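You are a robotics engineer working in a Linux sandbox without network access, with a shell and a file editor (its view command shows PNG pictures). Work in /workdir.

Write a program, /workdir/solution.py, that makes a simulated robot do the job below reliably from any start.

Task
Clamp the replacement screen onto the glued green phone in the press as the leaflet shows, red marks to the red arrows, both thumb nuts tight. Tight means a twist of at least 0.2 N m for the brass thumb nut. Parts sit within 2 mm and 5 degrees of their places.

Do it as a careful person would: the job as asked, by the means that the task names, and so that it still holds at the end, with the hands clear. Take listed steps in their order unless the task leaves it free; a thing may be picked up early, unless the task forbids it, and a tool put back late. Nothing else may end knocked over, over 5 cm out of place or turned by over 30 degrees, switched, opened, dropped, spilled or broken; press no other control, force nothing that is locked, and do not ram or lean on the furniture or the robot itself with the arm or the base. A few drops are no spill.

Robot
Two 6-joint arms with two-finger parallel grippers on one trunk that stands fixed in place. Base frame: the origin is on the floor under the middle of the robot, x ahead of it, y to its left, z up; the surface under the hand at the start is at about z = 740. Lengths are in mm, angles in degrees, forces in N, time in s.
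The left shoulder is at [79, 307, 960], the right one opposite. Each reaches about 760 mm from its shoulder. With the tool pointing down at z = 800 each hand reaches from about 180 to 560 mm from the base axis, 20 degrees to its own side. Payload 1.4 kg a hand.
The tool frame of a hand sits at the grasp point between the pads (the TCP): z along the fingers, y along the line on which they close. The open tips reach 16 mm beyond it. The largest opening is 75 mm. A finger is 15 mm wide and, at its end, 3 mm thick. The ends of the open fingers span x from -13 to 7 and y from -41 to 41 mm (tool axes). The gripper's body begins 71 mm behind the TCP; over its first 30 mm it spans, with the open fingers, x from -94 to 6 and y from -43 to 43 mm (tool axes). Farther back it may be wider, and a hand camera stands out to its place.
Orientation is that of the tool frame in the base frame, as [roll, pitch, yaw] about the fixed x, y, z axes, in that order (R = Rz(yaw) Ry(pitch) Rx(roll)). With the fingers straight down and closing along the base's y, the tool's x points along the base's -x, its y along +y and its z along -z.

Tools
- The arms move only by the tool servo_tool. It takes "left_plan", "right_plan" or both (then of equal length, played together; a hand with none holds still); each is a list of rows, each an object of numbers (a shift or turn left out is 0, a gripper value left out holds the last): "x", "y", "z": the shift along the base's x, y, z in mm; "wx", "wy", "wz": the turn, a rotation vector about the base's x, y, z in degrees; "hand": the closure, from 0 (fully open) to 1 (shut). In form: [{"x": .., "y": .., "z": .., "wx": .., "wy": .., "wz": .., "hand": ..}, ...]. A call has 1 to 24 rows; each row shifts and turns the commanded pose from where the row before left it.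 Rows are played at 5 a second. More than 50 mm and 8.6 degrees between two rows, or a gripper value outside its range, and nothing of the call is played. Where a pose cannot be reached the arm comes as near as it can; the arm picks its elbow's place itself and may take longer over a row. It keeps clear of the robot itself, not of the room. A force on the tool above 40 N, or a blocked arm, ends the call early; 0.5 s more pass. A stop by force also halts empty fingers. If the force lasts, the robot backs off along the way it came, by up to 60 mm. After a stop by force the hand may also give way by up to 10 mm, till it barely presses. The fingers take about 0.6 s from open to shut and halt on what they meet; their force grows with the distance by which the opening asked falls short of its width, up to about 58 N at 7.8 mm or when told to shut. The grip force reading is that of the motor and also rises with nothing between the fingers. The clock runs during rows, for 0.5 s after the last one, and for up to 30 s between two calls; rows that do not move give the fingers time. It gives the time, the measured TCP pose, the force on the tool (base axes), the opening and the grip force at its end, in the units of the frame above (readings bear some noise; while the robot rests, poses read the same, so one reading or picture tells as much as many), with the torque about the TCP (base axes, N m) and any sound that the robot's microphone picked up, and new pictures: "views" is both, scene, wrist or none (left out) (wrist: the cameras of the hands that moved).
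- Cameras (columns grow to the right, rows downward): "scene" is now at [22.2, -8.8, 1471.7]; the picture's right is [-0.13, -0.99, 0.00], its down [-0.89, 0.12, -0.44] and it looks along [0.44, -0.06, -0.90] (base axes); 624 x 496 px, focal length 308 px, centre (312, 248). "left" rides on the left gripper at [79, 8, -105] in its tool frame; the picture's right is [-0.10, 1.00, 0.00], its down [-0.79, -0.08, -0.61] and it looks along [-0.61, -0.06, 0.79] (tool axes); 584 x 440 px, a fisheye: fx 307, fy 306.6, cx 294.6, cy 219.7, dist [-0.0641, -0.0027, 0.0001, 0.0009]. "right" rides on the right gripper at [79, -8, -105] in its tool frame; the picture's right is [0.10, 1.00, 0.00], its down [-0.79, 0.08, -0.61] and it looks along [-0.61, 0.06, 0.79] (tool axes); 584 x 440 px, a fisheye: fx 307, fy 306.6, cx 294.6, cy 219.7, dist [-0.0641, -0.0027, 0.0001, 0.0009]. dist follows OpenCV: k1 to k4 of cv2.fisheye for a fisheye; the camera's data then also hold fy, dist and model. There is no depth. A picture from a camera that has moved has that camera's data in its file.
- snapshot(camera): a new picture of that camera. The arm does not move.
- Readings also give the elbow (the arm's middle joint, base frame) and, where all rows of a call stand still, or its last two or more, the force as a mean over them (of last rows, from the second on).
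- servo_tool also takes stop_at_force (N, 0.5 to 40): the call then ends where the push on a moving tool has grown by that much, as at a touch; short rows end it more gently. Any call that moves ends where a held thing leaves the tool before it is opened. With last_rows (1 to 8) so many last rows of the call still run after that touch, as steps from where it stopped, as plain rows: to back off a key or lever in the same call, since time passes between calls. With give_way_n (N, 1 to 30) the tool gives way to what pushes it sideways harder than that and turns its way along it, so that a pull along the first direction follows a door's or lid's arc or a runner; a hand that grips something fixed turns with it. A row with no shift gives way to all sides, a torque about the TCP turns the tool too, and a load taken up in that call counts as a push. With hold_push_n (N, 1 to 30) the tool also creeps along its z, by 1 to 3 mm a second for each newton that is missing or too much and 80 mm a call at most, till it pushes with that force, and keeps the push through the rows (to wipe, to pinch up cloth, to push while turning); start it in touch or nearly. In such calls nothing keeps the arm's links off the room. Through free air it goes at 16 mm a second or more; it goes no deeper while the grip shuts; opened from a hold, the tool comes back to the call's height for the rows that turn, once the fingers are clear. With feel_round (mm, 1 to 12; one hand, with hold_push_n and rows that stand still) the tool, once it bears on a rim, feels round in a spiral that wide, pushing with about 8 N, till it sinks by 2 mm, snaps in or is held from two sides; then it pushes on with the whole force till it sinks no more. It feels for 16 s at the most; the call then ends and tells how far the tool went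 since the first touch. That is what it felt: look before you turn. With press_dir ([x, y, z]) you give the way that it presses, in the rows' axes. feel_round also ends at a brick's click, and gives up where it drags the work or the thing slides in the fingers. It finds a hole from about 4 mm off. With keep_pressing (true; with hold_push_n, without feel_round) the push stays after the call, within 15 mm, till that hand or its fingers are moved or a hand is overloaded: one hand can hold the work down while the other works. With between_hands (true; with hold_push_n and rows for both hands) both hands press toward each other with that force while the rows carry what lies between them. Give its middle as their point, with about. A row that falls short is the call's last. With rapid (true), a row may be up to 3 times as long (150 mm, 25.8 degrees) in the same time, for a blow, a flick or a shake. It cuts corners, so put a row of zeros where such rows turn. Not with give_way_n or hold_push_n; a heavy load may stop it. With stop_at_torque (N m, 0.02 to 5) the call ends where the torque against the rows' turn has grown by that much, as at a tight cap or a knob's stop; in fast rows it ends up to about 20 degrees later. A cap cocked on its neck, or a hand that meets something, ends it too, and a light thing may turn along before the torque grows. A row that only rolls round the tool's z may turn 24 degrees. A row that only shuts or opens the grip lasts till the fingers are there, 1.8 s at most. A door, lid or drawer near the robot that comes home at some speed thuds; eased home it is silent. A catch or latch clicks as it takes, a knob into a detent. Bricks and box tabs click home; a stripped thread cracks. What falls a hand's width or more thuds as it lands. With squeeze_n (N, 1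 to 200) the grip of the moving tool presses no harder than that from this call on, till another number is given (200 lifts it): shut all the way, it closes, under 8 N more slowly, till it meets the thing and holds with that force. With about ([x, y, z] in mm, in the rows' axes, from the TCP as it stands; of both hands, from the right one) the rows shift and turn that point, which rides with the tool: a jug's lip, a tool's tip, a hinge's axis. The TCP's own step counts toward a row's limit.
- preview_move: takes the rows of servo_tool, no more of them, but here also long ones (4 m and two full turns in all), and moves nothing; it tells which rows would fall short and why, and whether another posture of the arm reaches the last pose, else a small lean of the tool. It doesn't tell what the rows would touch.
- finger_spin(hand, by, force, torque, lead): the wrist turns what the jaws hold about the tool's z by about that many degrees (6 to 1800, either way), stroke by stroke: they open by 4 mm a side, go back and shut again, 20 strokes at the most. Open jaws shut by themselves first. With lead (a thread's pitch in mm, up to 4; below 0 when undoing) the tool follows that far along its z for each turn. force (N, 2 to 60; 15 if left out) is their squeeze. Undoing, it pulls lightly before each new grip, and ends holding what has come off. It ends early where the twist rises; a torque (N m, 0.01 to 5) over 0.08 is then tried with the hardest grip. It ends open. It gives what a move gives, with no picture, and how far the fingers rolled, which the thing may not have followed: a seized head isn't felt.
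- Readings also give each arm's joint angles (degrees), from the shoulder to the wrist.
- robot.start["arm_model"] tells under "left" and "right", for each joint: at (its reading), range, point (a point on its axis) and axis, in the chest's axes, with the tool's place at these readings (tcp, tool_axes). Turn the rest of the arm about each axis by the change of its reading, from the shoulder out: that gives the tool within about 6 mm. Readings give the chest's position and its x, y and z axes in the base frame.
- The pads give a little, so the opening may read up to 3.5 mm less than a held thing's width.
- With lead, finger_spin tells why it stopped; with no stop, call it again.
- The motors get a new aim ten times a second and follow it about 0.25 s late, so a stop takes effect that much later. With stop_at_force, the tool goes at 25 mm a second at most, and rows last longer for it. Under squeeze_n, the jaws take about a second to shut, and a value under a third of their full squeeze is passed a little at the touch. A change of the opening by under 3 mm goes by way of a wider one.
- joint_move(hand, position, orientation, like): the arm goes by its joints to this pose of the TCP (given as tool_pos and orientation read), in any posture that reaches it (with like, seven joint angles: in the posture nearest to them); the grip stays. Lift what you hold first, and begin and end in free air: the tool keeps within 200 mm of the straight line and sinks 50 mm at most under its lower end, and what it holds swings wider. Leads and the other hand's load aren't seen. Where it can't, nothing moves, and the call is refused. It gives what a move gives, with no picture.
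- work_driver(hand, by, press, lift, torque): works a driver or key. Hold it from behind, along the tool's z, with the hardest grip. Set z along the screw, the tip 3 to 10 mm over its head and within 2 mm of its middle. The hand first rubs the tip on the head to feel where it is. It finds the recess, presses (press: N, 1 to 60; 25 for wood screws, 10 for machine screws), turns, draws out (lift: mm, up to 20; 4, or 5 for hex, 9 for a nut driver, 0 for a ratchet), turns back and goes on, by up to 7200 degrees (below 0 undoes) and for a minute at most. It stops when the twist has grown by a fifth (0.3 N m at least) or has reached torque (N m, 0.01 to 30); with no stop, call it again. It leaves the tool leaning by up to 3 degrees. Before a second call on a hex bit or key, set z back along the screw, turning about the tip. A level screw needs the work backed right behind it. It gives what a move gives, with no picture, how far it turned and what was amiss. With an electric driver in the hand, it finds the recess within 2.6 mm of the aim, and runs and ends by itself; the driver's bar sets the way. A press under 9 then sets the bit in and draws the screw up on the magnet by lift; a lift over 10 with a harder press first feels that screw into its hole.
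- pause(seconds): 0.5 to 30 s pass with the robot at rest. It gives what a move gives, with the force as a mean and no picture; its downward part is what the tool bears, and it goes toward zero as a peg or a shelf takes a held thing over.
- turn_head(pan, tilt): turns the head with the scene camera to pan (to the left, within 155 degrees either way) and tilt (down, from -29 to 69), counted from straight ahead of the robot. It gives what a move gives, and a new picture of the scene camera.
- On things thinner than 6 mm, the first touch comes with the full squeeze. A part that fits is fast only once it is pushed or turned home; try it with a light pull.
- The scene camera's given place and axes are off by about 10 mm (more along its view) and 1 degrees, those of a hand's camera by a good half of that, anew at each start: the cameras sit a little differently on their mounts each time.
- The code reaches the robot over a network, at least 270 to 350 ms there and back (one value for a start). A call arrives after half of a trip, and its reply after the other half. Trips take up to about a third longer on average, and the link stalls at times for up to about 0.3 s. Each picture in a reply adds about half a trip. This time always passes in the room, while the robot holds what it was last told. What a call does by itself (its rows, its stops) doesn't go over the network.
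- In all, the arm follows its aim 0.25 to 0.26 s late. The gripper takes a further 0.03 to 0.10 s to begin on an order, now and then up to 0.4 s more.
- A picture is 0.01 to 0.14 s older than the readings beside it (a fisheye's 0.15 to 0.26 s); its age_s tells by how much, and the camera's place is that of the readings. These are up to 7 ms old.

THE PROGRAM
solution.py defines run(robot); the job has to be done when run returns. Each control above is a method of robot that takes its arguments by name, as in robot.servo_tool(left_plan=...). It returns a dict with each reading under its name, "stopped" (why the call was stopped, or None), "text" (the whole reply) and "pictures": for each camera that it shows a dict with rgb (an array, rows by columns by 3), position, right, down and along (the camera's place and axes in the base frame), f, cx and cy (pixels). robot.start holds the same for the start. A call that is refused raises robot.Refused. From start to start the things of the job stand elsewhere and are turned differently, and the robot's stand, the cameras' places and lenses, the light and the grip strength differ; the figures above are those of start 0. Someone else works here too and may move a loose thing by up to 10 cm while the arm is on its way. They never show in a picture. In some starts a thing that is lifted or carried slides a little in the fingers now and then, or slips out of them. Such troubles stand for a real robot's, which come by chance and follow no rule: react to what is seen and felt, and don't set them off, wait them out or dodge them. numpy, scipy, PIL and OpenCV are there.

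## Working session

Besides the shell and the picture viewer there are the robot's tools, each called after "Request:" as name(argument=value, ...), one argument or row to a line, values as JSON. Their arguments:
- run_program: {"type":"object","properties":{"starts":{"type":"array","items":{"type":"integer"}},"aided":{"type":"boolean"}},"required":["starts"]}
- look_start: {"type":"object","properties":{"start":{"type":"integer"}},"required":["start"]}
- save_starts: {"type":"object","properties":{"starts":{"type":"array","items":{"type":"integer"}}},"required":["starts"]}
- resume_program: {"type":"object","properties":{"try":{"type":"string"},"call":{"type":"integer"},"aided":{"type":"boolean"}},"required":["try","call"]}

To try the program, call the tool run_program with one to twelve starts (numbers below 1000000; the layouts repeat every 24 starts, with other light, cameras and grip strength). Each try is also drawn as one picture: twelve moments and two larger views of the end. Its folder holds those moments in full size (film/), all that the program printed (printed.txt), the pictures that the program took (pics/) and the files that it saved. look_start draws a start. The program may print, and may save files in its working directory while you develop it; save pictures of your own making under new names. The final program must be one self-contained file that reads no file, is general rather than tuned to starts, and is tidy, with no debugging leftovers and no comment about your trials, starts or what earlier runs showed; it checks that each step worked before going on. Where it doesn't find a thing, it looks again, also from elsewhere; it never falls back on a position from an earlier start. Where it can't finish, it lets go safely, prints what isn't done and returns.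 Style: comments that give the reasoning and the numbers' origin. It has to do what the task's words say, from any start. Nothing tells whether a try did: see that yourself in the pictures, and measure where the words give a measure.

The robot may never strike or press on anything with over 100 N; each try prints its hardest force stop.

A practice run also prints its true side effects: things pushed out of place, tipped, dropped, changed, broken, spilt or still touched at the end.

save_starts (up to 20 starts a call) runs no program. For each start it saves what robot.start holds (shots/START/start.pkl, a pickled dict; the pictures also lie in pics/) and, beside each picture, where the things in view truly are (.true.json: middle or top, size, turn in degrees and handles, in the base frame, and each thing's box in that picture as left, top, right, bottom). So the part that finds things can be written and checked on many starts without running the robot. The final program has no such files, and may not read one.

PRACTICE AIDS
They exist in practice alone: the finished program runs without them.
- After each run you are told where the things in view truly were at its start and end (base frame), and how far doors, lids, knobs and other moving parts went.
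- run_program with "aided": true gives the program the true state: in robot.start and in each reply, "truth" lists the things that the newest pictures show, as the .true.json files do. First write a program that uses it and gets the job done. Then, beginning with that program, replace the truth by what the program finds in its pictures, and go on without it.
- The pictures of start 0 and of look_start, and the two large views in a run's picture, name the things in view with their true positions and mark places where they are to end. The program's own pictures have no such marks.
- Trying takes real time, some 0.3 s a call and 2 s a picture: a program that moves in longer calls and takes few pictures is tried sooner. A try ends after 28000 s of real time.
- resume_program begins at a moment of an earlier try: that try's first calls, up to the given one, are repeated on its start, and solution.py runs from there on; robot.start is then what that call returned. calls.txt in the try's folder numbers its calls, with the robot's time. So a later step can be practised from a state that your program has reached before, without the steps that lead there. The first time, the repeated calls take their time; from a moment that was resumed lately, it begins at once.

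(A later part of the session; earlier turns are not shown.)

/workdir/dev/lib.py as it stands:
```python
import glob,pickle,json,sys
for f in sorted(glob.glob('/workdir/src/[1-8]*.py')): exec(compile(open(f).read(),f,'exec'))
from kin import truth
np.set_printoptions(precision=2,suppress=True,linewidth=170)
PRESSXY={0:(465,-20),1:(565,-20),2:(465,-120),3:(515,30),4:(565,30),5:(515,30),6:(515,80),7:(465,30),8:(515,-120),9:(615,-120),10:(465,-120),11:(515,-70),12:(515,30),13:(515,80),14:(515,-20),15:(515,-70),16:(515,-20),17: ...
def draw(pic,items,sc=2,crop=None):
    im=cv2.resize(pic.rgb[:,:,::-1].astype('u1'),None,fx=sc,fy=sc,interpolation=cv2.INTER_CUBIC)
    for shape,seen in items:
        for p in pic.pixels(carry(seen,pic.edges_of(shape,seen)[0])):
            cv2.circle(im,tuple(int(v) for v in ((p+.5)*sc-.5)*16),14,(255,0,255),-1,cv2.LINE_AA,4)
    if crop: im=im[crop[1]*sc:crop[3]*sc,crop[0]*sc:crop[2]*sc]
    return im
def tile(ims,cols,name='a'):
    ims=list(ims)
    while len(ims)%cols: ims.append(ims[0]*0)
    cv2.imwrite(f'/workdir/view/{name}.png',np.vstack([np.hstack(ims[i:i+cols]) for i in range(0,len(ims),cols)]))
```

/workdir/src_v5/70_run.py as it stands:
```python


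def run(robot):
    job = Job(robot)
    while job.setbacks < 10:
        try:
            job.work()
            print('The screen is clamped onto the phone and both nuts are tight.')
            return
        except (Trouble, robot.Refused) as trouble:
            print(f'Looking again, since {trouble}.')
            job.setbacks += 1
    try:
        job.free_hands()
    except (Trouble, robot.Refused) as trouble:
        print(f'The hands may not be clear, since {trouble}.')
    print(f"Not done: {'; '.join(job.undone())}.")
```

```bash
cd /workdir && sed -n 300,600p src/60_steps.py; cat src/70_run.py; cat dev/build.sh; cat dev/e20.py; cat dev/tb.sh
```

```text
        return shape in self.stack

    def lay(self, shape):
        board = PARTS[shape].board
        arm = self.arm_for(self.places[board])
        self.draw_press_near()
        self.park(self.other(arm))
        press, yaw = self.places[PRESS], 90 - 90 * arm.side
        tilt = next((tilt for tilt in (8, 12, 16) if arm.reaches(pinch(press, 0, yaw, tilt), margin=8)), 20)

        def is_seated(shape):
            return self.inspect(arm.open_to(75).travel(aloft(pinch(press, 0, yaw, tilt))), shape)

        def grip(where):
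            strayed = apart(where, self.ribs_of(shape)) > 25
            if not strayed or (self.crowding(shape, where) < 1 and shape not in self.misses):
                return self.grip_on(arm, shape, where, tilt)

        if apart(self.places[shape], press) < 8 and is_seated(shape):       # left there by an earlier attempt
            return
        if shape is PLATE and self.setbacks:        # if it has fallen, it may have knocked the pad aside
            if cv2.intersectConvexConvex(hull_of(PLATE.at(self.places[PLATE])), hull_of(PRESS.at(press)))[0]:
                self.put_back(arm, PLATE)
            if not is_seated(PAD):
                raise Trouble('the pad has been shifted')
        for _ in range(4):
            if self.pick_part(arm, shape, grip):
                self.place_part(arm, shape)
                if not self.inspect(arm, shape):
                    raise Trouble(f'the {shape.name} has not settled in its place')
                return
            move = self.pull_for(shape)
            if apart(self.places[shape], self.ribs_of(shape)) > 25 or tilt_of(self.places[shape]) > 3 or not move[:2, 3].any():
                self.put_back(arm, shape)
            else:
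                self.clear_way(board.at(self.places[board]), board.at(move @ self.places[board]))
                self.slide_board(board, move)
        raise Trouble(f'the {shape.name} lies out of reach')

    # -------- the nuts

    def tip_nut_over(self, nut):
        """Tells whether a nut stood on its rim; if so, the shut fingers have tipped it onto its hub."""
        arm = self.arm_for(nut)
        self.park(self.other(arm))
        arm.open_to(75).travel(self.vantage(arm, pinch(nut, -60, arm.bearing(nut), self.nut_tilt(arm, nut))))
        picture, plane = self.look(arm), inv(arm.camera) @ nut

        def search(lie):
            return picture.search(nut_silhouette(lie, inv(plane)[:3, 3]), plane, (45, 45), (0,), 1, covers=arm.covers())

        on_rim = shift(-NUT_HEAD / 2, 0, NUT_RADIUS - NUT_HEIGHT) @ turn('y', -90)      # its hub points along x
        score, seen, yaw = max(((*search(turn('z', yaw) @ on_rim), yaw) for yaw in range(0, 360, 10)), key=lambda hit: hit[0])
        print('rim', picture.n, score, search(np.eye(4))[0], yaw)  #DEV
        if score < max(search(np.eye(4))[0] + .1, .5):
            return False
        ends = [shift(*carry(arm.camera @ seen @ turn('z', yaw), (x, 0, 0))) for x in (-24, 10)]
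        start, end = (pinch(place, -5, arm.bearing(place), self.nut_tilt(arm, *ends)) for place in ends)
        self.settle(arm.open_to(0).travel(start).wait(), start, 3, 1.5)
        arm.go(end, .08).rise()
        self.play()
        return True

    def hub_is_up(self, nut):
        """Mirroring brass hides the hub from the camera, so the fingers feel how wide the nut's top is."""
        arm = self.arm_for(nut)
        where, tilt = self.find_nut(arm, over(nut, NUT_HEAD - NUT_HEIGHT))
        for depth in np.arange(-5, 10, 2.5):       # from well above, as heights are some mm off
            tool = pinch(level(where, nut[2, 3]), depth, 0, tilt)
            self.settle(arm.go(tool, .15).wait(), tool, 2, 1)
            arm.open_to(0, 3)
            self.play(squeeze_n=15)
            width = arm.opening
            print('felt', depth, width)  #DEV
            arm.open_to(45, 3)
            if width > HUB_RADIUS:
                return width < HUB_RADIUS + NUT_RADIUS
        raise Trouble('the fingers have missed a nut')

    def turn_nut_over(self, nut):
        """Rolls a nut onto its rim and, with a new grip, onto its hub. The hand can tilt by 47 degrees
        one way and 36 the other before it meets the board; the nut falls the rest of each quarter turn."""
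        arm = self.arm_for(nut)
        where, _ = self.find_nut(arm, over(nut, NUT_HEAD - NUT_HEIGHT), twists=(-90 * arm.side,))
        heights = NUT_HEAD / 2, NUT_RADIUS, NUT_HEIGHT - NUT_HEAD / 2       # of the head's middle, in turn

        def tool(height, tilt):     # the tool tilts about that middle
            return level(where, BOARD_TOP + height) @ turn('y', 47 - tilt) @ pinch(shift(3), 2.5, 0, 47)

        def roll(height, first, last):
            for tilt in np.linspace(first, last, 15):
                arm.go(tool(height, tilt))

        roll(22, 0, 47)
        for before, after in zip(heights, heights[1:]):
            self.settle(arm.go(tool(before, 47), .1).wait(), tool(before, 47), 2, 1)
            arm.open_to(0, 3)
            self.play(squeeze_n=50)
            if not arm.grips(NUT.width):
                raise Trouble('the fingers have missed a nut')
            arm.go(tool(22, 47), .15)
            roll(22, 47, -36)
            self.settle(arm.go(tool(after + 2, -36), .08).wait(), tool(after + 2, -36), 4, 2.5, 1)
            print('rolled', arm.opening, arm.force)  #DEV
            arm.slacken().open_to(45, 3)
            # The fingers stay round a nut that stands on its rim, so that it can't roll off.
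            roll(after + 3, -36, 47 if after == NUT_RADIUS else 0)
        arm.rise()
        self.play()

    def right_nut(self, nut):
        """A nut that has fallen may lie any way up. Gives its pose, once it is known to be upright."""
        if self.tip_nut_over(nut):
            raise Trouble('a nut had to be tipped off its rim')
        if self.nut_tilt(self.arm_for(nut), nut) > 9:
            nut = self.shelve_nut(nut)
        if self.hub_is_up(nut):
            self.turn_nut_over(self.shelve_nut(nut))
            raise Trouble('a nut had to be turned over')
        return nut

    def put_nut_on(self, side):
        """Sets a loose nut on the stud on one arm's side."""
        self.draw_press_near()
        stud = self.stud(side)

        def easiest(nuts):
            return min(((self.reach_out(arm, NUT_DEPTH, nut, stud), arm, nut) for arm in self.arms for nut in nuts),
                       key=lambda way: (way[0], way[1] is not side, apart(way[2], stud)))

        nut = easiest(self.nuts)[2]
        if self.fumbled:
            nut = self.right_nut(nut)
        if easiest([nut])[0] > 25:
            nut = self.shelve_nut(nut)
        arm = easiest([nut])[1]
        self.park(self.other(arm))
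        self.pick_nut(arm, nut, self.nut_tilt(arm, nut, stud))
        self.slip_nut_on(arm, side)
        picture = self.look(arm)
        self.see_press(arm, picture, 20)
        self.see_nut(arm, picture, over(self.stud(side), NUT_HEIGHT - NUT_SLIDE), 4, NUT_TOP)
        self.on_stud[side] = 0
        self.fumbled -= 1

    def see_stud(self, arm, picture, side):
        """Ties an arm to the place where it sees a stud stand out of the plate."""
        hole = over(self.stud(side), PLATE_TOP - STUD_TOP)
        edge = hole @ turn('z', direction(arm.camera, hole) - 90) @ shift(y=-4)
        seen = arm.camera @ self.see(arm, picture, STUD, edge @ turn('x', 90), 8, UPRIGHT).seen
        arm.anchor = shift(*-edge[:2, :2] @ on_plane(edge, arm.camera, seen)) @ arm.anchor

    def slip_nut_on(self, arm, side):
        """One camera can't tell a higher nut from a farther one, so the last 3 mm are felt for."""
        def tool(above):
            return self.holding_nut_at(arm, over(self.stud(side), NUT_HEIGHT + above))

        def sunk():
            return (tool(0) - arm.tool)[2, 3]

        def look():
            picture = self.look(arm)
            self.see_load(arm, picture, 8)
            return picture

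        arm.travel(tool(20))
        self.see_press(arm, look(), 25)
        for aside in [(0, 0)] * 3 + [*circle(0, 0, 1, 4), *circle(0, 0, 1.5, 5)]:
            arm.go(tool(10), .2)
            self.see_stud(arm, look(), side)
            self.settle(arm, shift(*aside) @ tool(5), .6, 2)
            self.bear_down(arm)
            print('rest', sunk(), (arm.tool @ arm.held - self.stud(side))[:2, 3], arm.force)  #DEV
            if sunk() < 6:      # it rests on the stud's tip, which tells how high it sits in the fingers
                if sunk() < 4:
                    arm.held = inv(arm.tool) @ over(arm.tool @ arm.held, sunk())
                self.bear_down(arm, feel_round=12)
            look()
            # It also sinks if its hub slides down beside the stud, but then it is over 9 mm aside.
            beside = on_plane(over(self.stud(side), NUT_HEIGHT - NUT_SLIDE), arm.camera, arm.tool @ arm.held)
            print('hop', sunk(), beside, arm.force)  #DEV
            if sunk() > 6 and np.linalg.norm(beside) < 5.5:
                self.let_go(arm)
            arm.rise()
            self.play()
            self.retake_aims()
            if not arm.load:
                return
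        raise Trouble('a nut would not go onto its stud')

    def on_nut(self, arm, yaw):
        """The upright tool pose on the nut of an arm's stud, turned that far from the wrist's middle."""
        return pinch(self.stud(arm), NUT_DEPTH - self.nut_top(arm), arm.bearing(self.stud(arm)) + yaw)

    def go_to_nut(self, arm):
        self.park(self.other(arm))
        self.play()
        nut = over(self.stud(arm), self.nut_top(arm))
        arm.open_to(45).travel(aloft(self.on_nut(arm, 90 - 25 * (self.setbacks % 3))))
        arm.anchor = shift(*(nut - self.see_nut(arm, self.look(arm), nut, 25, NUT_TOP))[:2, 3]) @ arm.anchor
        arm.travel(self.on_nut(arm, 90))

    def swing(self, arm, end, step):
        """Turns the tool about the stud. The wrist's roll axis is 44 mm off the fingers, so all joints move."""
        start = wrap(yaw_of(arm.true_tool(arm.goal)) - yaw_of(self.on_nut(arm, 0)))
        for yaw in np.linspace(start, end, int(abs(end - start) / step) + 2)[1:]:
            arm.go(self.on_nut(arm, yaw), 3)
        arm.wait()
        self.play(rapid=True)

    def grip_nut(self, arm, squeeze):
        self.swing(arm, 90, 23)
        self.settle(arm, self.on_nut(arm, 90), 2.5, 2.5, 3)
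        arm.open_to(0, 2)
        self.play(squeeze_n=squeeze)
        if not arm.grips(NUT.width):
            raise Trouble('the fingers have missed a nut on its stud')

    def spin_nut(self, arm, turns):
        """Runs a free nut down, half a turn at a time, till it has made so many in all."""
        if self.on_stud[arm] < 360 * turns:
            self.go_to_nut(arm)
        while self.on_stud[arm] < 360 * turns:
            self.grip_nut(arm, 20)
            self.swing(arm, -90, 15.5)
            print('spin', arm.name, arm.torque[2], round((arm.aim - arm.joints)[5], 1), arm.force, arm.opening)  #DEV
            self.friction[arm].append(arm.torque[2])
            self.on_stud[arm] += 180
            arm.slacken().open_to(45, 2)

    def tighten_nut(self, arm, most):
        """Turns a nut on by so many degrees at most. Gives those it took to be tight, else infinity."""
        self.go_to_nut(arm)
        self.grip_nut(arm, 200)
        turned = twist = 0
        while turned < most and twist < TIGHT:
            # On the plate the twist grows by about 0.01 N m a degree.
            turned = min(most, turned + (6 if turned < 12 or twist > TIGHT / 2 else 12))
            self.swing(arm, 90 - turned, 7)
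            twist = arm.torque[2] - np.median(self.friction[arm])
            print(' %d:%.2f/%.1f' % (turned, twist, (arm.aim - arm.joints)[5]), end='')  #DEV
        self.on_stud[arm] += turned
        print(' turns %.2f' % (self.on_stud[arm] / 360), arm.name, arm.force, arm.opening)  #DEV
        arm.slacken().open_to(45, 2)
        return turned if twist >= TIGHT else np.inf

    def clamp(self):
        """The nuts meet the plate after about six turns. They come down by turns, in ever smaller
        steps: one that is far ahead tips the plate, and under such leverage the nuts creep loose."""
        self.draw_press_near()
        for arm, turns in ((self.left, 4.5), (self.right, 5), (self.left, 5.5), (self.right, 5.5)):
            self.spin_nut(arm, turns)
        took = {arm: np.inf for arm in self.arms}
        for arm in [self.right, self.left] * 10:
            if took[arm] == np.inf or took[self.other(arm)] < np.inf:       # a tight nut waits for the other
                took[arm] = self.tighten_nut(arm, max(90, 5.9 * 360 - self.on_stud[arm]))
            # Done only when both, after a while on their own, prove to be tight still.
            if max(took.values()) <= 18:
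                self.clamped = True
                return
        raise Trouble('the nuts do not stay tight')


def run(robot):
    job = Job(robot)
    while job.setbacks < 25:
        try:
            job.work()
            print('The screen is clamped onto the phone and both nuts are tight.')
            return
        except (Trouble, robot.Refused) as trouble:
            print(f'Looking again, since {trouble}.')
            job.setbacks += 1
    try:
        job.free_hands()
    except (Trouble, robot.Refused) as trouble:
        print(f'The hands may not be clear, since {trouble}.')
    print(f"Not done: {'; '.join(job.undone())}.")
#!/bin/bash
# build.sh [state.pkl] : dev build
cd /workdir
(for f in src/[1-8]*.py; do cat $f; echo; done; cat dev/dbg.py; [ -n "$1" ] && python dev/mkstate.py $1; cat dev/${2:-e20}.py) > solution.py
python -m py_compile solution.py && python -m pyflakes solution.py 2>/dev/null | head
_run=run
_work=Job.work
def _w(self):
    import traceback,sys
    if 'STATE' in globals() and not self.tuned: restore(self,STATE)
    try: _work(self)
    except Trouble as t: print('TROUBLE call',_N[0],t,'|',' '.join(f.name for f in traceback.extract_tb(sys.exc_info()[2]) if len(f.name)>2));_TR.append(str(t));self.setbacks+=25*(_TR.count(str(t))>=4);raise
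Job.work=_w;_TR=[]
def run(robot):
    def body(r):
        _run(r);r.snapshot(camera='scene');print('END',r.last['clock'],'calls',_N[0])
    logged(body)(robot)
    print(_TR,[l for l in open('log.txt') if l.startswith(('The screen is','Not done','END'))])
#!/bin/bash
# tb.sh RUN pattern before [nth] [after]: log lines before the nth match
f=$(ls -d /workdir/runs/$1)/log.txt
n=$(grep -n -- "$2" $f | sed -n "${4:-1}p" | cut -d: -f1)
a=$((n-$3)); [ $a -lt 1 ] && a=1
sed -n "${a},$((n+${5:-0}))p" $f | grep -v "^Looking" | sed 's/ off \[.*//; s/score [0-9.]* //; s/ at \[[^]]*\]//; s/  */ /g; s/array//g; s/\[ /[/g' | { if [ -n "$T" ]; then cat; else grep -v TRUTH; fi; } | cut -c1-${W:-200}
```

```bash
cd /workdir && ls -d runs/041* runs/042*; cat dev/dbg.py; cat dev/a35.py; python dev/a35.py phone $(ls -d runs/041* | xargs -n1 basename)
```

```text
runs/041_start1
runs/041_start12
runs/041_start13
runs/041_start15
runs/041_start16
runs/041_start18
runs/041_start2
runs/041_start3
runs/041_start38
runs/041_start41
runs/041_start8
runs/041_start9
runs/042_start16
runs/042_start18
runs/042_start41
runs/042_start8
# ---- development hooks
import pickle
np.set_printoptions(precision=2,suppress=True,linewidth=170)
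_ORDER=[];_LOG=[];_N=[0]
def _note(self,arm,picture,shape,guess,fit,score):
    print(f'  see#{picture.n} {arm.name[0]} {shape.name} score {score:.2f} share {fit.share:.2f} hits {fit.hits:.0f} at',to_step(arm.camera@fit.seen),'vs guess',to_step(inv(guess)@arm.camera@fit.seen),'off',arm.offsets)
    _LOG.append(dict(n=picture.n,arm=arm.name,shape=shape.name,seen=fit.seen,info=fit.information,joints=arm.joints,mount=arm.mount,opening=arm.opening,guess=guess,camera=arm.camera,share=fit.share))
    pickle.dump(_LOG,open('log.pkl','wb'))
Job.note=_note
_pic=Body.picture
def _picture(self,camera):
    p=_pic(self,camera);p.n=_N[0];return p
Body.picture=_picture
class Spy:
    def __init__(s,r):
        s._r=r;s.last={};s.start=r.start;s.Refused=r.Refused
        if not {'left','right'}<=set(r.start.get('pictures') or {}):
            s.start=s.pause(seconds=.5);s.start['pictures']={c:s.snapshot(camera=c)['pictures'][c] for c in ('left','right')}
    def __getattr__(s,k):
        f=getattr(s._r,k)
        def g(**kw):
            _N[0]+=1;r=f(**kw);s.last={**getattr(s,'last',{}),**r}
            if r.get('pictures'): _ORDER.extend([_N[0]]*len(r['pictures']));pickle.dump(_ORDER,open('order.pkl','wb'))
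            extra=[l for l in r.get('text','').split('\n') if l and not l.startswith(('left_','right_','clock','chest','head pan')) and 'joints allow' not in l]
            if k!='snapshot' and (extra or r.get('stopped')): print(f'  !call {_N[0]} {k}',r.get('stopped'),extra)
            return r
        return g
_settle=Body.settle
def _st(self,arm,tool,*a,**k):
    n=_N[0];_settle(self,arm,tool,*a,**k)
    print(f'  settle in {_N[0]-n} calls, to call {_N[0]}',np.r_[arm.tips[:3,3]-carry(tool,FINGERTIP),to_step(arm.tool@inv(tool))[3:]])
Body.settle=_st
def tr(j,tag=''):
    T=j.robot.last.get('truth') or []
    if T: print('  TRUTH',tag,'; '.join('%s %s %d t%d'%(t['name'].split()[-1] if 'board' not in t['name'] else t['name'][:5],','.join('%d'%v for v in t['centre']),t['yaw'],t['tilt']) for t in T if 'leaflet' not in t['name']))
def save(j,name):
    pickle.dump(dict(arms=[(a.belief,a.doubt,a.mount,a.anchor) for a in j.arms],places={k.name:v for k,v in j.places.items()},stack={k.name:v for k,v in j.stack.items()},homes={k.name:v for k,v in j.homes.items()},fumbled=j.fumbled,nuts=j.nuts,on_stud={a.name:v for a,v in j.on_stud.items()},friction={a.name:v for a,v in j.friction.items()},clamped=j.clamped,loads=[(a.load and a.load.name,a.held,a.taken_at) for a in j.arms]),open(name+'.pkl','wb'))
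def restore(j,S):
    SH={v.name:v for v in globals().values() if isinstance(v,Shape)}
    for a,s in zip(j.arms,S['arms']): a.belief,a.doubt,a.mount,a.anchor=s
    j.retake_aims();j.tuned=True;j.fumbled=S.get('fumbled',1);S.setdefault('homes',{'press':S.get('home')})
    for k in ('places','stack','homes'): setattr(j,k,{SH[n]:v for n,v in S[k].items()})
    j.friction.update({getattr(j,n):v for n,v in S.get('friction',{}).items()});j.clamped=S.get('clamped',False)
    for a,s in zip(j.arms,S.get('loads',[])): a.load,a.held,a.taken_at=SH.get(s[0]),s[1],s[2]
    j.nuts=S['nuts'];j.on_stud={getattr(j,n):S['on_stud'][n] for n in S['on_stud']}
def _wrap(name):
    f=getattr(Job,name)
    def g(self,*a,**k):
        print('==',name,[getattr(x,'name',None) or (x[:3,3].round().tolist() if hasattr(x,'shape') and x.shape==(4,4) else x) for x in a],'call',_N[0],'t',getattr(self.robot,'last',{}).get('clock'))
        if name in ('lay','put_nut_on','clamp','tidy_up','free_hands') and self.tuned: save(self,'s%d'%_N[0])
        try: return f(self,*a,**k)
        finally: tr(self,name)
    setattr(Job,name,g)
for _k in ('orient','survey','slide_press','slide_board','shelve_nut','pick_nut','pick_part','place_part','inspect','put_nut_on','spin_nut','tighten_nut','tidy_up','set_down','put_back','lay','clamp','free_hands','tip_nut_over','hub_is_up','turn_nut_over'): _wrap(_k)
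def logged(body):
    def run(robot):
        import sys,traceback
        out=sys.stdout;sys.stdout=open('log.txt','w',buffering=1);msg='ok'
        try: body(Spy(robot))
        except Exception as e: traceback.print_exc(file=sys.stdout);msg='FAIL '+repr(e)[:200]
        sys.stdout=out;print(msg)
    return run
import sys;sys.path.insert(0,'/workdir/dev')
from ov import *
for run in sys.argv[2:]:
    d,L=load_run(run);name=sys.argv[1];k=0
    for e in L:
        p=[x for x in L if x['n']==e['n'] and x['shape']=='press']
        if e['shape']==name and p and e['opening']<62:
            held=e['mount']@e['seen'];w=SH[name].width/2
            tips=[FINGERTIP+(x,y,0) for x in(-5.5,5.5) for y in(-w,w)]
            rel=inv(p[-1]['seen']@shift(z=PARTS[SH[name]].top))@e['seen']
            if k%6==0 and k<45: print(run[9:],e['n'],to_step(rel).round(1),'tips',carry(inv(held),tips)[:,2].round(1),'low %.1f'%(carry(rel@inv(held),tips)[:,2].min()+7),e['opening'])
            k+=1
1 44 [-2.7 -1.2 55.6  0.4  2.1  0.1] tips [-5.8 -6.  -7.3 -7.5] low 55.3 58.7
1 56 [-0.2 -0.1  1.2  0.5  0.3 -0.4] tips [-5.7 -5.7 -7.1 -7.1] low 0.9 58.7
12 36 [-1.  -5.2 57.  -1.2 -0.  10.1] tips [-6.6 -6.8 -8.2 -8.5] low 54.9 59.0
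12 48 [ 1.1  0.9  8.8  0.7 -0.1 -0.1] tips [-6.5 -6.5 -8.1 -8.1] low 7.3 58.8
12 60 [-0.9 -0.7  6.8  0.7 -0.2 -0. ] tips [-6.5 -6.5 -8.1 -8.2] low 5.3 58.8
12 72 [-0.2  0.5  7.4  0.8 -0.3  0.1] tips [-6.5 -6.6 -8.2 -8.2] low 5.8 58.8
12 84 [-0.9 -1.1  3.4  0.   0.3 -0.1] tips [-6.5 -6.5 -8.1 -8.1] low 2.3 58.8
12 96 [0.8 0.4 5.7 0.2 0.  0. ] tips [-6.6 -6.6 -8.3 -8.2] low 4.3 58.8
12 108 [-0.2  1.   8.1  0.4  0.  -0.1] tips [-6.6 -6.5 -8.2 -8.2] low 6.7 58.8
12 120 [-0.3 -0.1  2.1 -0.2  0.2 -0.1] tips [-6.6 -6.6 -8.3 -8.2] low 0.8 58.8
13 66 [-1.  -3.6 58.   0.4  1.   1. ] tips [-7.4 -7.4 -9.1 -9.1] low 55.9 58.5
13 78 [ 1.5  1.1  7.6  0.4  0.1 -0.3] tips [-7.3 -7.3 -8.9 -8.9] low 5.5 58.5
13 90 [ 0.7  1.3  7.3  0.6 -0.2  0. ] tips [-7.3 -7.3 -8.9 -8.9] low 5.1 58.5
13 102 [-0.4  0.1  6.3  0.1  0.   0.1] tips [-7.3 -7.3 -8.9 -8.9] low 4.3 58.5
13 114 [-0.2 -0.2  6.8  0.4 -0.3  0. ] tips [-7.3 -7.3 -8.9 -8.9] low 4.6 58.5
13 126 [ 0.4  0.5  5.3 -0.1 -0.  -0. ] tips [-7.3 -7.3 -8.9 -8.9] low 3.3 58.5
13 138 [ 0.1  0.6  5.1  0.1 -0.2  0. ] tips [-7.3 -7.3 -8.9 -8.9] low 3.1 58.5
13 150 [-1.3 -1.5  4.6 -0.1  0.2  0.1] tips [-7.3 -7.2 -8.9 -8.9] low 2.7 58.5
15 47 [-1.2 -2.1 55.  -0.9  0.2  1.5] tips [-4.2 -4.4 -5.7 -6. ] low 55.6 58.2
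15 59 [-0.5 -0.3  2.6  0.4  0.5  0.2] tips [-4.1 -4.2 -5.7 -5.8] low 3.7 58.2
15 71 [ 0.4  0.7  8.9  0.4 -0.1  0. ] tips [-4.1 -4.2 -5.7 -5.8] low 10.0 58.2
16 38 [ 1.1 -2.6 57.7 -0.6  0.1  1.7] tips [-3.2 -3.9 -4.9 -5.5] low 59.0 58.7
16 50 [ 1.2  2.2  8.4  0.7 -0.3 -0. ] tips [-3.  -3.7 -4.6 -5.3] low 10.4 58.7
16 62 [ 0.4  0.3  7.2  0.3 -0.3  0. ] tips [-3.1 -3.7 -4.7 -5.3] low 9.0 58.7
16 74 [ 2.8  3.1 10.3  0.6 -1.   0. ] tips [-3.  -3.6 -4.6 -5.2] low 12.2 58.7
16 86 [ 1.3  1.2 10.9  0.1 -0.9 -0.3] tips [-3.  -3.6 -4.6 -5.2] low 12.6 58.7
16 98 [ 4.1  4.6 12.2  0.9 -0.6  0.1] tips [-2.9 -3.4 -4.6 -5.1] low 14.1 58.7
16 110 [ 2.2  2.6  9.9  0.8 -0.1 -0.3] tips [-3.  -3.5 -4.8 -5.3] low 11.7 58.7
16 122 [ 1.1  0.7  7.8  0.2 -0.4  0. ] tips [-3.1 -3.6 -4.7 -5.2] low 9.6 58.7
18 51 [-4.  -3.6 55.5  0.2  1.1  2.3] tips [-6.3 -6.3 -8.6 -8.5] low 53.9 58.6
18 63 [ 1.8  1.   8.1  0.4 -0.3  0.1] tips [-6.2 -6.2 -8.5 -8.5] low 6.4 58.6
18 75 [ 1.6  2.7  9.6  0.7 -0.7 -0.2] tips [-6.1 -6.2 -8.4 -8.5] low 7.8 58.6
18 87 [ 0.2  0.6  7.  -0.  -0.2  0. ] tips [-6.1 -6.2 -8.4 -8.5] low 5.4 58.6
18 99 [-1.1 -0.1  3.5  0.2  0.2 -0.2] tips [-6.1 -6.2 -8.5 -8.5] low 2.0 58.6
18 111 [-0.6  0.4  8.8  0.3 -0.1 -0.2] tips [-6.1 -6.2 -8.5 -8.5] low 7.1 58.6
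18 123 [ 2.4  1.8  9.7  0.7 -0.9 -0.1] tips [-6.1 -6.2 -8.4 -8.5] low 7.9 58.6
18 135 [ 0.2  0.3  5.2  0.1 -0.1 -0.2] tips [-6.1 -6.2 -8.4 -8.5] low 3.7 58.6
2 54 [-3.4 -1.6 57.3 -0.5  0.4  4.7] tips [-5.7 -5.6 -7.2 -7.1] low 56.9 58.6
2 66 [-0.3 -0.6  6.8  0.2  0.1 -0.2] tips [-2.5 -2.3 -4.  -3.8] low 9.7 58.4
3 36 [ 2.5 -6.  54.4  0.5  1.9  1.8] tips [-4.5 -4.7 -5.9 -6.2] low 55.5 58.3
3 48 [-0.3  0.3  6.3  0.2  0.1  0.2] tips [-4.4 -4.7 -5.9 -6.2] low 7.2 58.3
38 37 [-2.8 -2.1 59.8 -1.8 -2.1 -0.2] tips [-5.6 -5.7 -7.2 -7.2] low 58.5 58.7
38 49 [-0.  -0.1  2.4  0.1 -0.3  0.3] tips [-5.6 -5.7 -7.2 -7.3] low 2.1 58.7
38 61 [ 1.7  1.4  9.3  0.2 -0.4 -0. ] tips [-5.6 -5.6 -7.2 -7.2] low 8.9 58.7
38 73 [ 1.5  2.8 11.1  0.4 -0.4  0.1] tips [-5.6 -5.6 -7.2 -7.2] low 10.7 58.7
38 85 [ 0.   0.1  5.  -0.1 -0.2 -0.2] tips [-5.6 -5.6 -7.2 -7.2] low 4.7 58.7
38 97 [ 0.5  0.6  9.7  0.4 -0.5  0.2] tips [-5.6 -5.6 -7.2 -7.2] low 9.3 58.7
38 109 [ 1.6  1.8 10.8  0.6 -0.4 -0.3] tips [-5.6 -5.6 -7.2 -7.2] low 10.2 58.7
38 121 [-0.3  0.4  3.1 -0.2 -0.1 -0.1] tips [-5.7 -5.6 -7.3 -7.3] low 2.8 58.7
41 43 [-0.6 -5.9 54.8  0.4  1.6 -0.6] tips [-7.  -7.1 -8.5 -8.7] low 53.2 58.5
41 55 [ 2.7  0.6  9.1  0.1 -1.2  0.2] tips [-6.7 -6.9 -8.2 -8.4] low 7.6 58.5
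41 67 [ 1.2 -0.6  7.6  0.1 -0.3 -0.4] tips [-6.8 -6.9 -8.3 -8.5] low 6.1 58.5
41 79 [ 3.   2.1  8.1  0.9 -0.4 -0.1] tips [-6.7 -6.9 -8.3 -8.5] low 6.4 58.5
41 91 [-1.3 -0.7  3.2  0.3  0.3 -0.1] tips [-6.7 -6.9 -8.3 -8.5] low 1.8 58.5
41 103 [ 1.5  1.5  9.1  0.5 -0.6  0.2] tips [-6.7 -6.9 -8.3 -8.5] low 7.5 58.5
41 115 [ 0.9  0.9  5.7  0.5 -0.2 -0. ] tips [-6.8 -7.  -8.4 -8.5] low 4.1 58.5
41 127 [0.4 0.1 7.1 0.3 0.1 0.2] tips [-6.7 -6.9 -8.3 -8.5] low 5.6 58.5
8 42 [-3.7 -0.5 55.4 -1.4  0.2  1.2] tips [-5.1 -5.3 -7.3 -7.5] low 54.1 58.6
8 54 [ 1.2  0.9  7.9  0.7 -0.1 -0.1] tips [-5.  -5.2 -7.2 -7.5] low 7.3 58.6
8 66 [ 1.3  1.3  7.1  0.1 -0.3 -0.1] tips [-5.  -5.2 -7.2 -7.4] low 6.7 58.6
8 78 [-0.4 -0.3  6.5  0.2 -0.1  0.2] tips [-5.  -5.2 -7.2 -7.4] low 6.1 58.6
8 90 [-0.3  0.1  2.6  0.2  0.3 -0.1] tips [-4.9 -5.2 -7.2 -7.4] low 2.3 58.7
8 102 [ 0.3  0.8  6.5  0.2  0.2 -0. ] tips [-5.  -5.3 -7.3 -7.6] low 6.1 58.7
8 114 [ 3.8  3.5 10.8  0.8 -1.   0.3] tips [-4.9 -5.2 -7.1 -7.5] low 10.2 58.7
8 126 [ 0.9  2.   8.5  0.3 -0.3 -0.3] tips [-4.9 -5.2 -7.2 -7.5] low 8.1 58.7
9 65 [-3.4 -2.  55.8 -1.5 -0.2  1.9] tips [-4.8 -4.5 -6.3 -6.1] low 55.9 58.7
9 77 [-1.4 -1.3  5.8  0.4  0.4 -0. ] tips [-4.7 -4.4 -6.2 -6. ] low 6.3 58.7
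9 89 [ 0.8  1.   9.   1.2 -0.1 -0. ] tips [-4.7 -4.5 -6.2 -6. ] low 9.2 58.7
9 101 [0.5 0.4 7.8 0.4 0.  0. ] tips [-4.7 -4.5 -6.2 -6. ] low 8.4 58.7
9 113 [ 0.4  0.7  7.2  0.7 -0.4 -0. ] tips [-4.7 -4.5 -6.2 -6. ] low 7.6 58.7
```

```bash
cd /workdir && for s in 13 18 41 16 15; do echo "== $s"; f=runs/041_start$s/log.txt; n=$(grep -n "== place_part" $f | head -1 | cut -d: -f1); sed -n "$((n-7)),$((n+3))p" $f | cut -c1-260; done
```

```text
== 13
  see#57 r press score 0.00 share 0.82 hits 217 at [442.9   20.67 753.75   0.04   0.11 -92.18] vs guess [ 0.11  2.28 -0.75 -0.04  0.09  0.77] off [-0.12  0.03 -0.68 -3.97  0.29  0.2 ]
  TRUTH slide_press phone 476,348,757 -80 t0; screen 570,364,754 -80 t0; pad 445,-248,756 -81 t0; plate 531,-234,757 -81 t0; nut 385,-317,753 -136 t0; nut 342,-53,747 155 t0; base 442,3,765 -93 t0; black 448,-247,747 -81 t0; grey  521,355,746 -80 t0
== pick_part ['left', 'phone', <function Job.lay.<locals>.grip at 0x7f7c58f8ff60>] call 57 t 127.4
  see#59 l phone score 0.00 share 0.99 hits 329 at [473.59 369.6  760.13  -0.3    0.4  -79.63] vs guess [-5.21 -3.05  0.13 -0.45  0.11  0.37] off [ 0.04 -0.03  0.17  0.16 -0.36  1.16]
  see#61 l phone score 0.00 share 0.92 hits 318 at [473.69 367.7  759.62   0.26   0.2  -80.25] vs guess [ 1.62 -1.6  -0.41  0.07  0.3  -0.28] off [ 0.04 -0.01  0.14 -0.01 -0.28  1.51]
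  settle in 1 calls, to call 62 [ 0.56 -0.38 -0.51 -0.17 -0.16  0.23]
  TRUTH pick_part phone 475,347,757 -80 t0; screen 570,364,754 -80 t0; pad 445,-248,756 -81 t0; plate 531,-234,757 -81 t0; nut 385,-317,753 -136 t0; nut 342,-53,747 155 t0; grey  521,355,746 -80 t0; black 448,-247,747 -81 t0; base 442,3,765 -93 t0
== place_part ['left', 'phone'] call 63 t 144.1
  see#66 l phone score 0.00 share 0.88 hits 274 at [438.68  22.32 820.8   -0.06   0.71 -92.1 ] vs guess [-0.28 -0.    0.4  -0.03  0.25 -0.06] off [ 0.21  0.12 -0.19  0.12 -0.17  1.33]
  see#66 l press score 0.00 share 1.00 hits 99 at [441.2   20.4  755.73  -1.2    0.2  -93.09] vs guess [ 0.47  0.6   1.23 -0.87 -0.65 -0.89] off [ 0.21  0.12 -0.19  0.12 -0.17  1.33]
  see#68 l phone score 0.00 share 0.88 hits 273 at [442.77  19.72 772.2    0.01  -1.03 -92.99] vs guess [ 0.08  0.   -0.1   0.   -0.05  0.01] off [ 0.21  0.22 -0.26  0.03 -0.32  1.45]
== 18
  see#42 r press score 0.00 share 0.85 hits 220 at [468.7  -13.97 755.28   0.23   0.03 -88.91] vs guess [2.11 3.48 0.78 0.12 0.17 2.36] off [-0.05  0.12 -0.08 -0.58 -1.48 -0.03]
  TRUTH slide_press phone 478,251,757 -58 t0; screen 559,303,754 -58 t0; pad 527,-321,756 -115 t0; plate 607,-359,757 -115 t0; nut 430,-344,753 38 t0; nut 458,-397,753 146 t0; base 462,-10,765 -90 t0; grey  517,276,746 -58 t0; black 530,-323,747 -115 t0
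== pick_part ['left', 'phone', <function Job.lay.<locals>.grip at 0x7fc98c67d580>] call 42 t 86.1
  see#44 l phone score 0.00 share 0.95 hits 319 at [483.84 249.74 760.55  -0.16  -0.15 -59.45] vs guess [-3.84 -1.92  0.55 -0.06 -0.2  -1.45] off [-0.03  0.06 -0.25 -1.24  0.14  0.01]
  see#46 l phone score 0.00 share 0.79 hits 272 at [482.61 249.84 759.53  -0.27  -0.15 -59.12] vs guess [-0.11 -0.75 -0.57 -0.16 -0.26  0.13] off [-0.03  0.09 -0.19 -1.26  0.03 -0.18]
  settle in 1 calls, to call 47 [-0.16  0.96 -0.03  0.16  0.04 -0.03]
  TRUTH pick_part phone 478,251,757 -58 t0; screen 559,303,754 -58 t0; pad 527,-321,756 -115 t0; plate 607,-359,757 -115 t0; nut 430,-344,753 38 t0; nut 458,-397,753 146 t0; grey  517,276,746 -58 t0; base 462,-10,765 -90 t0; black 530,-323,747 -115 t0
== place_part ['left', 'phone'] call 48 t 101.3
  see#51 l phone score 0.00 share 0.84 hits 262 at [465.09  -9.52 818.83  -0.3    0.7  -88.83] vs guess [-0.83 -0.06  0.42 -0.26  0.06 -0.15] off [-0.03  0.05 -0.21 -1.25 -0.15 -0.49]
  see#51 l press score 0.00 share 1.00 hits 87 at [467.74 -14.57 756.39  -1.34  -0.09 -91.09] vs guess [ 2.83  2.41  1.89 -0.81 -0.9  -2.21] off [-0.03  0.05 -0.21 -1.25 -0.15 -0.49]
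  see#53 l phone score 0.00 share 0.83 hits 258 at [465.8  -12.71 771.95   0.04  -0.64 -90.88] vs guess [ 0.16 -0.09 -0.13  0.17 -0.13  0.01] off [-0.03  0.21 -0.27 -1.31 -0.37 -0.5 ]
== 41
  see#34 r press score 0.00 share 0.88 hits 225 at [386.26 -73.16 754.64   0.2    0.12 -90.83] vs guess [ 1.31  1.2   0.14  0.05  0.2  -1.13] off [-0.02 -0.15  0.44  0.55 -0.   -2.56]
  TRUTH slide_press phone 486,142,757 -72 t0; screen 577,172,754 -72 t0; pad 449,-444,756 -95 t0; plate 537,-452,757 -95 t0; nut 613,-158,747 8 t0; nut 342,-368,753 -157 t0; base 401,-73,765 -88 t0; grey  529,157,746 -72 t0; black 453,-445,747 -95 t0
== pick_part ['left', 'phone', <function Job.lay.<locals>.grip at 0x7fb04933ac00>] call 34 t 66.7
  see#36 l phone score 0.00 share 0.99 hits 331 at [473.42 145.15 758.58  -0.47   0.4  -73.39] vs guess [-6.8  -3.29 -1.42 -0.57  0.04 -0.39] off [-0.    0.18  0.4   0.22  1.2  -0.88]
  see#38 l phone score 0.00 share 0.90 hits 313 at [473.76 145.1  759.79   0.12  -0.06 -73.12] vs guess [-0.03 -1.27 -0.11  0.12  0.02 -0.02] off [ 0.01  0.04  0.36  0.08  0.95 -1.13]
  settle in 1 calls, to call 39 [-0.42  0.3  -0.63 -0.19  0.2   0.3 ]
  TRUTH pick_part phone 485,142,757 -72 t0; screen 577,172,754 -72 t0; pad 449,-444,756 -95 t0; plate 537,-452,757 -95 t0; nut 613,-158,747 8 t0; nut 342,-368,753 -157 t0; grey  529,157,746 -72 t0; base 401,-73,765 -88 t0; black 453,-445,747 -95 t0
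== place_part ['left', 'phone'] call 40 t 82.2
  see#43 l phone score 0.00 share 0.89 hits 274 at [382.57 -72.05 820.95   0.1    0.65 -90.49] vs guess [ 0.22 -0.07  0.28 -0.07  0.08  0.14] off [ 0.05  0.12  0.15  0.21  1.   -1.13]
  see#43 l press score 0.00 share 0.96 hits 105 at [387.61 -73.78 759.14  -1.48  -0.24 -89.91] vs guess [ 1.89  2.58  4.64 -0.79 -1.1   0.88] off [ 0.05  0.12  0.15  0.21  1.   -1.13]
  see#45 l phone score 0.00 share 0.92 hits 284 at [384.98 -72.72 773.46   0.02  -0.42 -89.69] vs guess [ 0.18 -0.09 -0.25  0.04 -0.04  0.02] off [ 0.06  0.56  0.1   0.14  0.78 -1.21]
== 16
  see#26 r press score 0.00 share 0.89 hits 236 at [445.73   5.97 755.44  -0.26   0.25 -83.76] vs guess [ 0.71  2.09  0.94 -0.33  0.    2.15] off [ 0.15  0.09 -0.28 -0.28 -0.98  2.45]
  TRUTH slide_press phone 492,300,757 -102 t0; screen 586,281,754 -102 t0; pad 480,-279,756 -94 t0; plate 567,-285,757 -94 t0; nut 610,-110,747 39 t0; nut 370,-231,753 -138 t0; base 461,8,765 -87 t0; black 484,-279,747 -94 t0; grey  537,291,746 -102 t0
== pick_part ['left', 'phone', <function Job.lay.<locals>.grip at 0x7f919ab36ac0>] call 26 t 53.3
  see#28 l phone score 0.00 share 0.99 hits 330 at [ 467.74  301.28  761.61   -0.86    0.48 -100.02] vs guess [  2.28 -15.65   1.61  -0.8   -0.32   1.98] off [-0.07  0.12 -0.72 -2.57 -3.55  1.92]
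  see#30 l phone score 0.00 share 0.88 hits 307 at [ 470.95  301.49  759.47   -0.16   -0.22 -100.26] vs guess [-0.05  0.41 -0.71  0.06 -0.23  0.12] off [-0.06  0.37 -0.85 -3.02 -3.57  2.3 ]
  settle in 4 calls, to call 34 [ 0.76 -0.8   0.45 -0.03  0.53  0.07]
  TRUTH pick_part phone 492,300,757 -101 t0; screen 586,281,754 -102 t0; pad 480,-279,756 -94 t0; plate 567,-285,757 -94 t0; nut 610,-110,747 39 t0; nut 370,-231,753 -138 t0; grey  537,291,746 -102 t0; base 461,8,765 -87 t0; black 484,-279,747 -94 t0; carton 8
== place_part ['left', 'phone'] call 35 t 73.6
  see#38 l phone score 0.00 share 0.90 hits 284 at [442.91   5.45 820.89  -0.24   0.39 -84.39] vs guess [ 1.54 -0.06  0.89 -0.19  0.18 -0.3 ] off [-0.06  0.21 -0.65 -3.09 -3.69  2.15]
  see#38 l press score 0.00 share 1.00 hits 109 at [445.69   6.82 756.16   0.19  -0.1  -86.13] vs guess [-0.07  2.12  1.66  0.19  0.04 -2.25] off [-0.06  0.21 -0.65 -3.09 -3.69  2.15]
  see#40 l phone score 0.00 share 0.88 hits 278 at [448.54   3.29 786.51   0.06  -2.39 -85.94] vs guess [ 0.25 -0.09 -0.25 -0.04 -0.29  0.  ] off [-0.06  0.4  -0.67 -3.11 -3.64  2.16]
== 15
  see#32 r press score 0.00 share 0.88 hits 233 at [432.71 -15.18 754.81  -0.08   0.11 -86.47] vs guess [ 2.57  1.    0.31 -0.12  0.02  2.24] off [ 0.02  0.09 -0.46 -1.97 -2.25  0.29]
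  TRUTH slide_press phone 416,218,757 -106 t0; screen 509,193,754 -106 t0; pad 548,-384,756 -91 t0; plate 636,-385,757 -91 t0; nut 358,-401,747 26 t0; nut 506,-236,747 19 t0; base 452,-22,765 -87 t0; grey  461,206,746 -106 t0; black 552,-384,747 -91 t0
== pick_part ['left', 'phone', <function Job.lay.<locals>.grip at 0x7fd532736980>] call 32 t 61.0
  see#34 l phone score 0.00 share 0.99 hits 333 at [ 398.78  227.36  760.26   -0.46   -0.21 -107.31] vs guess [-6.15 -5.5   0.26 -0.1  -0.42 -2.31] off [-0.01  0.06 -0.01  0.37  0.71 -0.6 ]
  see#36 l phone score 0.00 share 0.84 hits 292 at [ 398.81  228.22  759.34   -0.65   -0.05 -106.82] vs guess [ 0.41  0.4  -0.71 -0.3  -0.48  0.05] off [ 0.01  0.03  0.12  0.25  0.43 -1.02]
  settle in 7 calls, to call 43 [ 0.14  0.   -1.1  -0.14  0.23 -0.04]
  TRUTH pick_part phone 417,218,757 -106 t0; screen 509,193,754 -106 t0; pad 548,-384,756 -91 t0; plate 636,-385,757 -91 t0; nut 358,-401,747 26 t0; nut 506,-236,747 19 t0; grey  461,206,746 -106 t0; base 452,-22,765 -87 t0; black 552,-384,747 -91 t0
== place_part ['left', 'phone'] call 44 t 85.7
  see#47 l phone score 0.00 share 0.84 hits 261 at [431.28 -12.27 818.96  -0.58   0.34 -86.69] vs guess [ 0.06 -0.11  0.45 -0.25 -0.08  0.03] off [ 0.03 -0.2   0.4   0.03  0.2  -1.22]
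  see#47 l press score 0.00 share 0.99 hits 99 at [433.72 -13.75 756.97  -0.02  -0.52 -88.21] vs guess [ 1.24  1.99  2.47  0.31 -0.35 -1.67] off [ 0.03 -0.2   0.4   0.03  0.2  -1.22]
  see#49 l phone score 0.00 share 0.87 hits 272 at [433.16 -15.04 778.77   0.06  -1.13 -88.03] vs guess [ 0.11 -0.13 -0.15 -0.05 -0.05 -0.03] off [ 0.03  0.08  0.37  0.13  0.21 -1.22]
```

```bash
cd /workdir && ls runs/041_start18 | head -30; sed -n 44,50p runs/041_start18/calls.txt | cut -c1-700; python - <<'E'
import pickle,numpy as np
np.set_printoptions(precision=2,suppress=True,linewidth=170)
import sys;sys.path.insert(0,'dev')
from ov import *
E
cat dev/ov.py | head -40
```

```text
calls.txt
film
film.png
log.pkl
log.txt
order.pkl
pics
printed.txt
s161.pkl
s170.pkl
s305.pkl
s315.pkl
s432.pkl
s443.pkl
s561.pkl
s7.pkl
solution.py
44 93.5 s snapshot
45 96.9 s servo_tool
46 97.2 s snapshot
47 99.2 s servo_tool
48 101.3 s servo_tool
49 106.9 s servo_tool
50 108.2 s servo_tool
# usage: ov.py run scale cols crop|- overlay(0/1) n n n
import sys,os
sys.path.insert(0,'/workdir/dev')
from lib import *
def load_run(run):
    d=glob.glob(f'/workdir/runs/{run}')[0];L=pickle.load(open(d+'/log.pkl','rb'))
    return d,L
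def load_pic(d,L,n):
    if os.path.exists(f'{d}/p{n}.pkl'): return Picture(pickle.load(open(f'{d}/p{n}.pkl','rb')))
    if os.path.exists(f'{d}/order.pkl'):
        order=pickle.load(open(f'{d}/order.pkl','rb'));files=[f for f in sorted(glob.glob(d+'/pics/*.png'),key=lambda f:int(os.path.basename(f).split('_')[0])) if '/000_' not in f]
        f=files[order.index(n)-len(order)]
    else:
        ns=sorted({e['n'] for e in L});files=[f for f in sorted(glob.glob(d+'/pics/*.png')) if '/000_' not in f and 'scene' not in f][2:]
        f=files[ns.index(n)]
    j=json.load(open(f[:-3]+'json'));j['rgb']=cv2.imread(f)[:,:,::-1]
    return Picture(j)
SH={v.name:v for v in list(globals().values()) if isinstance(v,Shape)}
if __name__=='__main__':
    d,L=load_run(sys.argv[1]);sc=int(sys.argv[2]);crop=None if sys.argv[4]=='-' else list(map(int,sys.argv[4].split(',')))
    ims=[]
    for n in map(int,sys.argv[6:]):
        p=load_pic(d,L,n)
        im=np.ascontiguousarray(draw(p,[(SH[e['shape']],e['seen']) for e in L if e['n']==n and sys.argv[5]=='1' and e['shape'] in SH],sc,crop));cv2.putText(im,str(n),(3,16),0,.6,(0,255,0),2);ims.append(im)
    H=max(i.shape[0] for i in ims);W=max(i.shape[1] for i in ims)
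    tile([cv2.copyMakeBorder(i,0,H-i.shape[0],0,W-i.shape[1],0) for i in ims],int(sys.argv[3]))
```

```bash
cd /workdir && cat > solution.py <<'E'
def run(robot):
    def p(t,r): print(t,r['clock'],r['left_tool_pos'],r['left_orientation'],r['left_joint angles'],r['left_force'],r['left_gripper_width'])
    p('start',robot.start)
    for i in range(2): p('pause',robot.servo_tool(left_plan=[{}]))
    p('close',robot.servo_tool(left_plan=[{'hand':1},{},{}],squeeze_n=30))
    for i in range(2): p('pause',robot.servo_tool(left_plan=[{}]))
E
```

```text
(no output)
```

Request:
resume_program(
  try="041_start18",
  call=47,
  aided=true,
)

```text
start 18: the program ran to its end; ended at 106 s after 5 calls; force stops 0; side effects: sp phone is still touched; picture: runs/043_start18/film.png
truly, at the start (base frame, mm): glued green phone middle [478.0, 251.0, 757.0], turned -58.0 degrees; replacement screen middle [559.0, 303.0, 754.0], turned -58.0 degrees; yellow rubber pad middle [526.0, -327.0, 756.0], turned -113.0 degrees; blue pressure plate middle [606.0, -362.0, 757.0], turned -113.0 degrees; brass thumb nut middle [424.0, -95.0, 747.0], turned 79.0 degrees; brass thumb nut middle [459.0, -404.0, 753.0], turned 148.0 degrees; screen press base middle [515.0, -20.0, 765.0], turned -90.0 degrees; grey screen board middle [517.0, 276.0, 746.0], turned -58.0 degrees; black press board middle [529.0, -329.0, 747.0], turned -113.0 degrees
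truly, at the end (base frame, mm): glued green phone middle [478.0, 251.0, 757.0], turned -58.0 degrees; replacement screen middle [559.0, 303.0, 754.0], turned -58.0 degrees; yellow rubber pad middle [527.0, -321.0, 756.0], turned -115.0 degrees; blue pressure plate middle [607.0, -359.0, 757.0], turned -115.0 degrees; brass thumb nut middle [430.0, -344.0, 753.0], turned 38.0 degrees; brass thumb nut middle [458.0, -397.0, 753.0], turned 146.0 degrees; grey screen board middle [517.0, 276.0, 746.0], turned -58.0 degrees; screen press base middle [462.0, -10.0, 765.0], turned -90.0 degrees; black press board middle [530.0, -323.0, 747.0], turned -115.0 degrees; press leaflet middle [840.0, 46.0, 873.0], turned -88.0 degrees
start 99.2 [477.9, 255.2, 770.2] [-179.0, 11.1, 121.0] [7.1, 44.9, 0.0, 90.3, 38.8, 80.6, -51.6] [-0.4, -0.5, 0.4] 74.7
pause 100.3 [477.8, 255.3, 770.2] [-179.0, 11.1, 121.0] [7.1, 44.9, 0.0, 90.3, 38.8, 80.6, -51.6] [0.3, -0.5, 1.1] 74.7
pause 101.3 [477.8, 255.3, 770.1] [-178.9, 11.1, 121.0] [7.1, 44.9, 0.0, 90.3, 38.8, 80.6, -51.6] [-0.4, 0.5, 0.4] 74.7
close 103.3 [477.1, 255.0, 767.4] [-178.6, 11.1, 120.9] [7.0, 45.3, 0.0, 90.3, 38.6, 80.4, -51.8] [-0.2, -0.9, 2.6] 58.6
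pause 104.3 [477.1, 255.0, 767.4] [-178.6, 11.1, 120.9] [7.0, 45.3, 0.0, 90.3, 38.6, 80.4, -51.8] [-1.5, -1.1, 1.9] 58.6
pause 105.4 [477.1, 255.1, 767.4] [-178.6, 11.1, 120.9] [7.0, 45.3, 0.0, 90.3, 38.6, 80.4, -51.8] [-0.2, -0.8, 1.7] 58.6
```

```bash
cd /workdir && cat > solution.py <<'E'
def run(robot):
    def p(t,r): print(t,r['clock'],r['left_tool_pos'],r['left_orientation'],r['left_joint angles'],r['left_force'],r['left_gripper_width'])
    p('start',robot.start)
    p('jm',robot.joint_move(hand='left',position=robot.start['left_tool_pos'],orientation=robot.start['left_orientation']))
    for i in range(1): p('pause',robot.servo_tool(left_plan=[{}]))
    p('close',robot.servo_tool(left_plan=[{'hand':1},{},{}],squeeze_n=30))
    for i in range(1): p('pause',robot.servo_tool(left_plan=[{}]))
E
```

```text
(no output)
```

Request:
resume_program(
  try="041_start18",
  call=47,
  aided=true,
)

```text
start 18: the program ran to its end; ended at 105 s after 4 calls; force stops 0; side effects: sp phone is still touched; picture: runs/044_start18/film.png
truly, at the start (base frame, mm): glued green phone middle [478.0, 251.0, 757.0], turned -58.0 degrees; replacement screen middle [559.0, 303.0, 754.0], turned -58.0 degrees; yellow rubber pad middle [526.0, -327.0, 756.0], turned -113.0 degrees; blue pressure plate middle [606.0, -362.0, 757.0], turned -113.0 degrees; brass thumb nut middle [424.0, -95.0, 747.0], turned 79.0 degrees; brass thumb nut middle [459.0, -404.0, 753.0], turned 148.0 degrees; screen press base middle [515.0, -20.0, 765.0], turned -90.0 degrees; grey screen board middle [517.0, 276.0, 746.0], turned -58.0 degrees; black press board middle [529.0, -329.0, 747.0], turned -113.0 degrees
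truly, at the end (base frame, mm): glued green phone middle [478.0, 252.0, 757.0], turned -58.0 degrees; replacement screen middle [559.0, 303.0, 754.0], turned -58.0 degrees; yellow rubber pad middle [527.0, -321.0, 756.0], turned -115.0 degrees; blue pressure plate middle [607.0, -359.0, 757.0], turned -115.0 degrees; brass thumb nut middle [430.0, -344.0, 753.0], turned 38.0 degrees; brass thumb nut middle [458.0, -397.0, 753.0], turned 146.0 degrees; grey screen board middle [517.0, 276.0, 746.0], turned -58.0 degrees; screen press base middle [462.0, -10.0, 765.0], turned -90.0 degrees; black press board middle [530.0, -323.0, 747.0], turned -115.0 degrees; press leaflet middle [840.0, 46.0, 873.0], turned -88.0 degrees
start 99.2 [477.9, 255.2, 770.2] [-179.0, 11.1, 121.0] [7.1, 44.9, 0.0, 90.3, 38.8, 80.6, -51.6] [-0.4, -0.5, 0.4] 74.7
jm 100.3 [478.0, 255.1, 770.5] [-179.0, 11.1, 121.0] [7.1, 44.9, 0.0, 90.2, 38.8, 80.7, -51.5] [-0.2, -0.3, 0.2] 74.7
pause 101.3 [478.0, 255.0, 770.5] [-179.0, 11.1, 120.9] [7.1, 44.9, 0.0, 90.2, 38.8, 80.7, -51.5] [-0.1, -1.0, -0.1] 74.7
close 103.3 [477.9, 254.9, 770.5] [-179.0, 11.1, 120.9] [7.1, 44.9, 0.0, 90.2, 38.8, 80.7, -51.5] [0.5, 0.1, 0.5] 58.5
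pause 104.4 [477.9, 254.9, 770.5] [-179.0, 11.1, 121.0] [7.1, 44.9, 0.0, 90.2, 38.8, 80.7, -51.5] [0.7, -0.2, 0.2] 58.5
```

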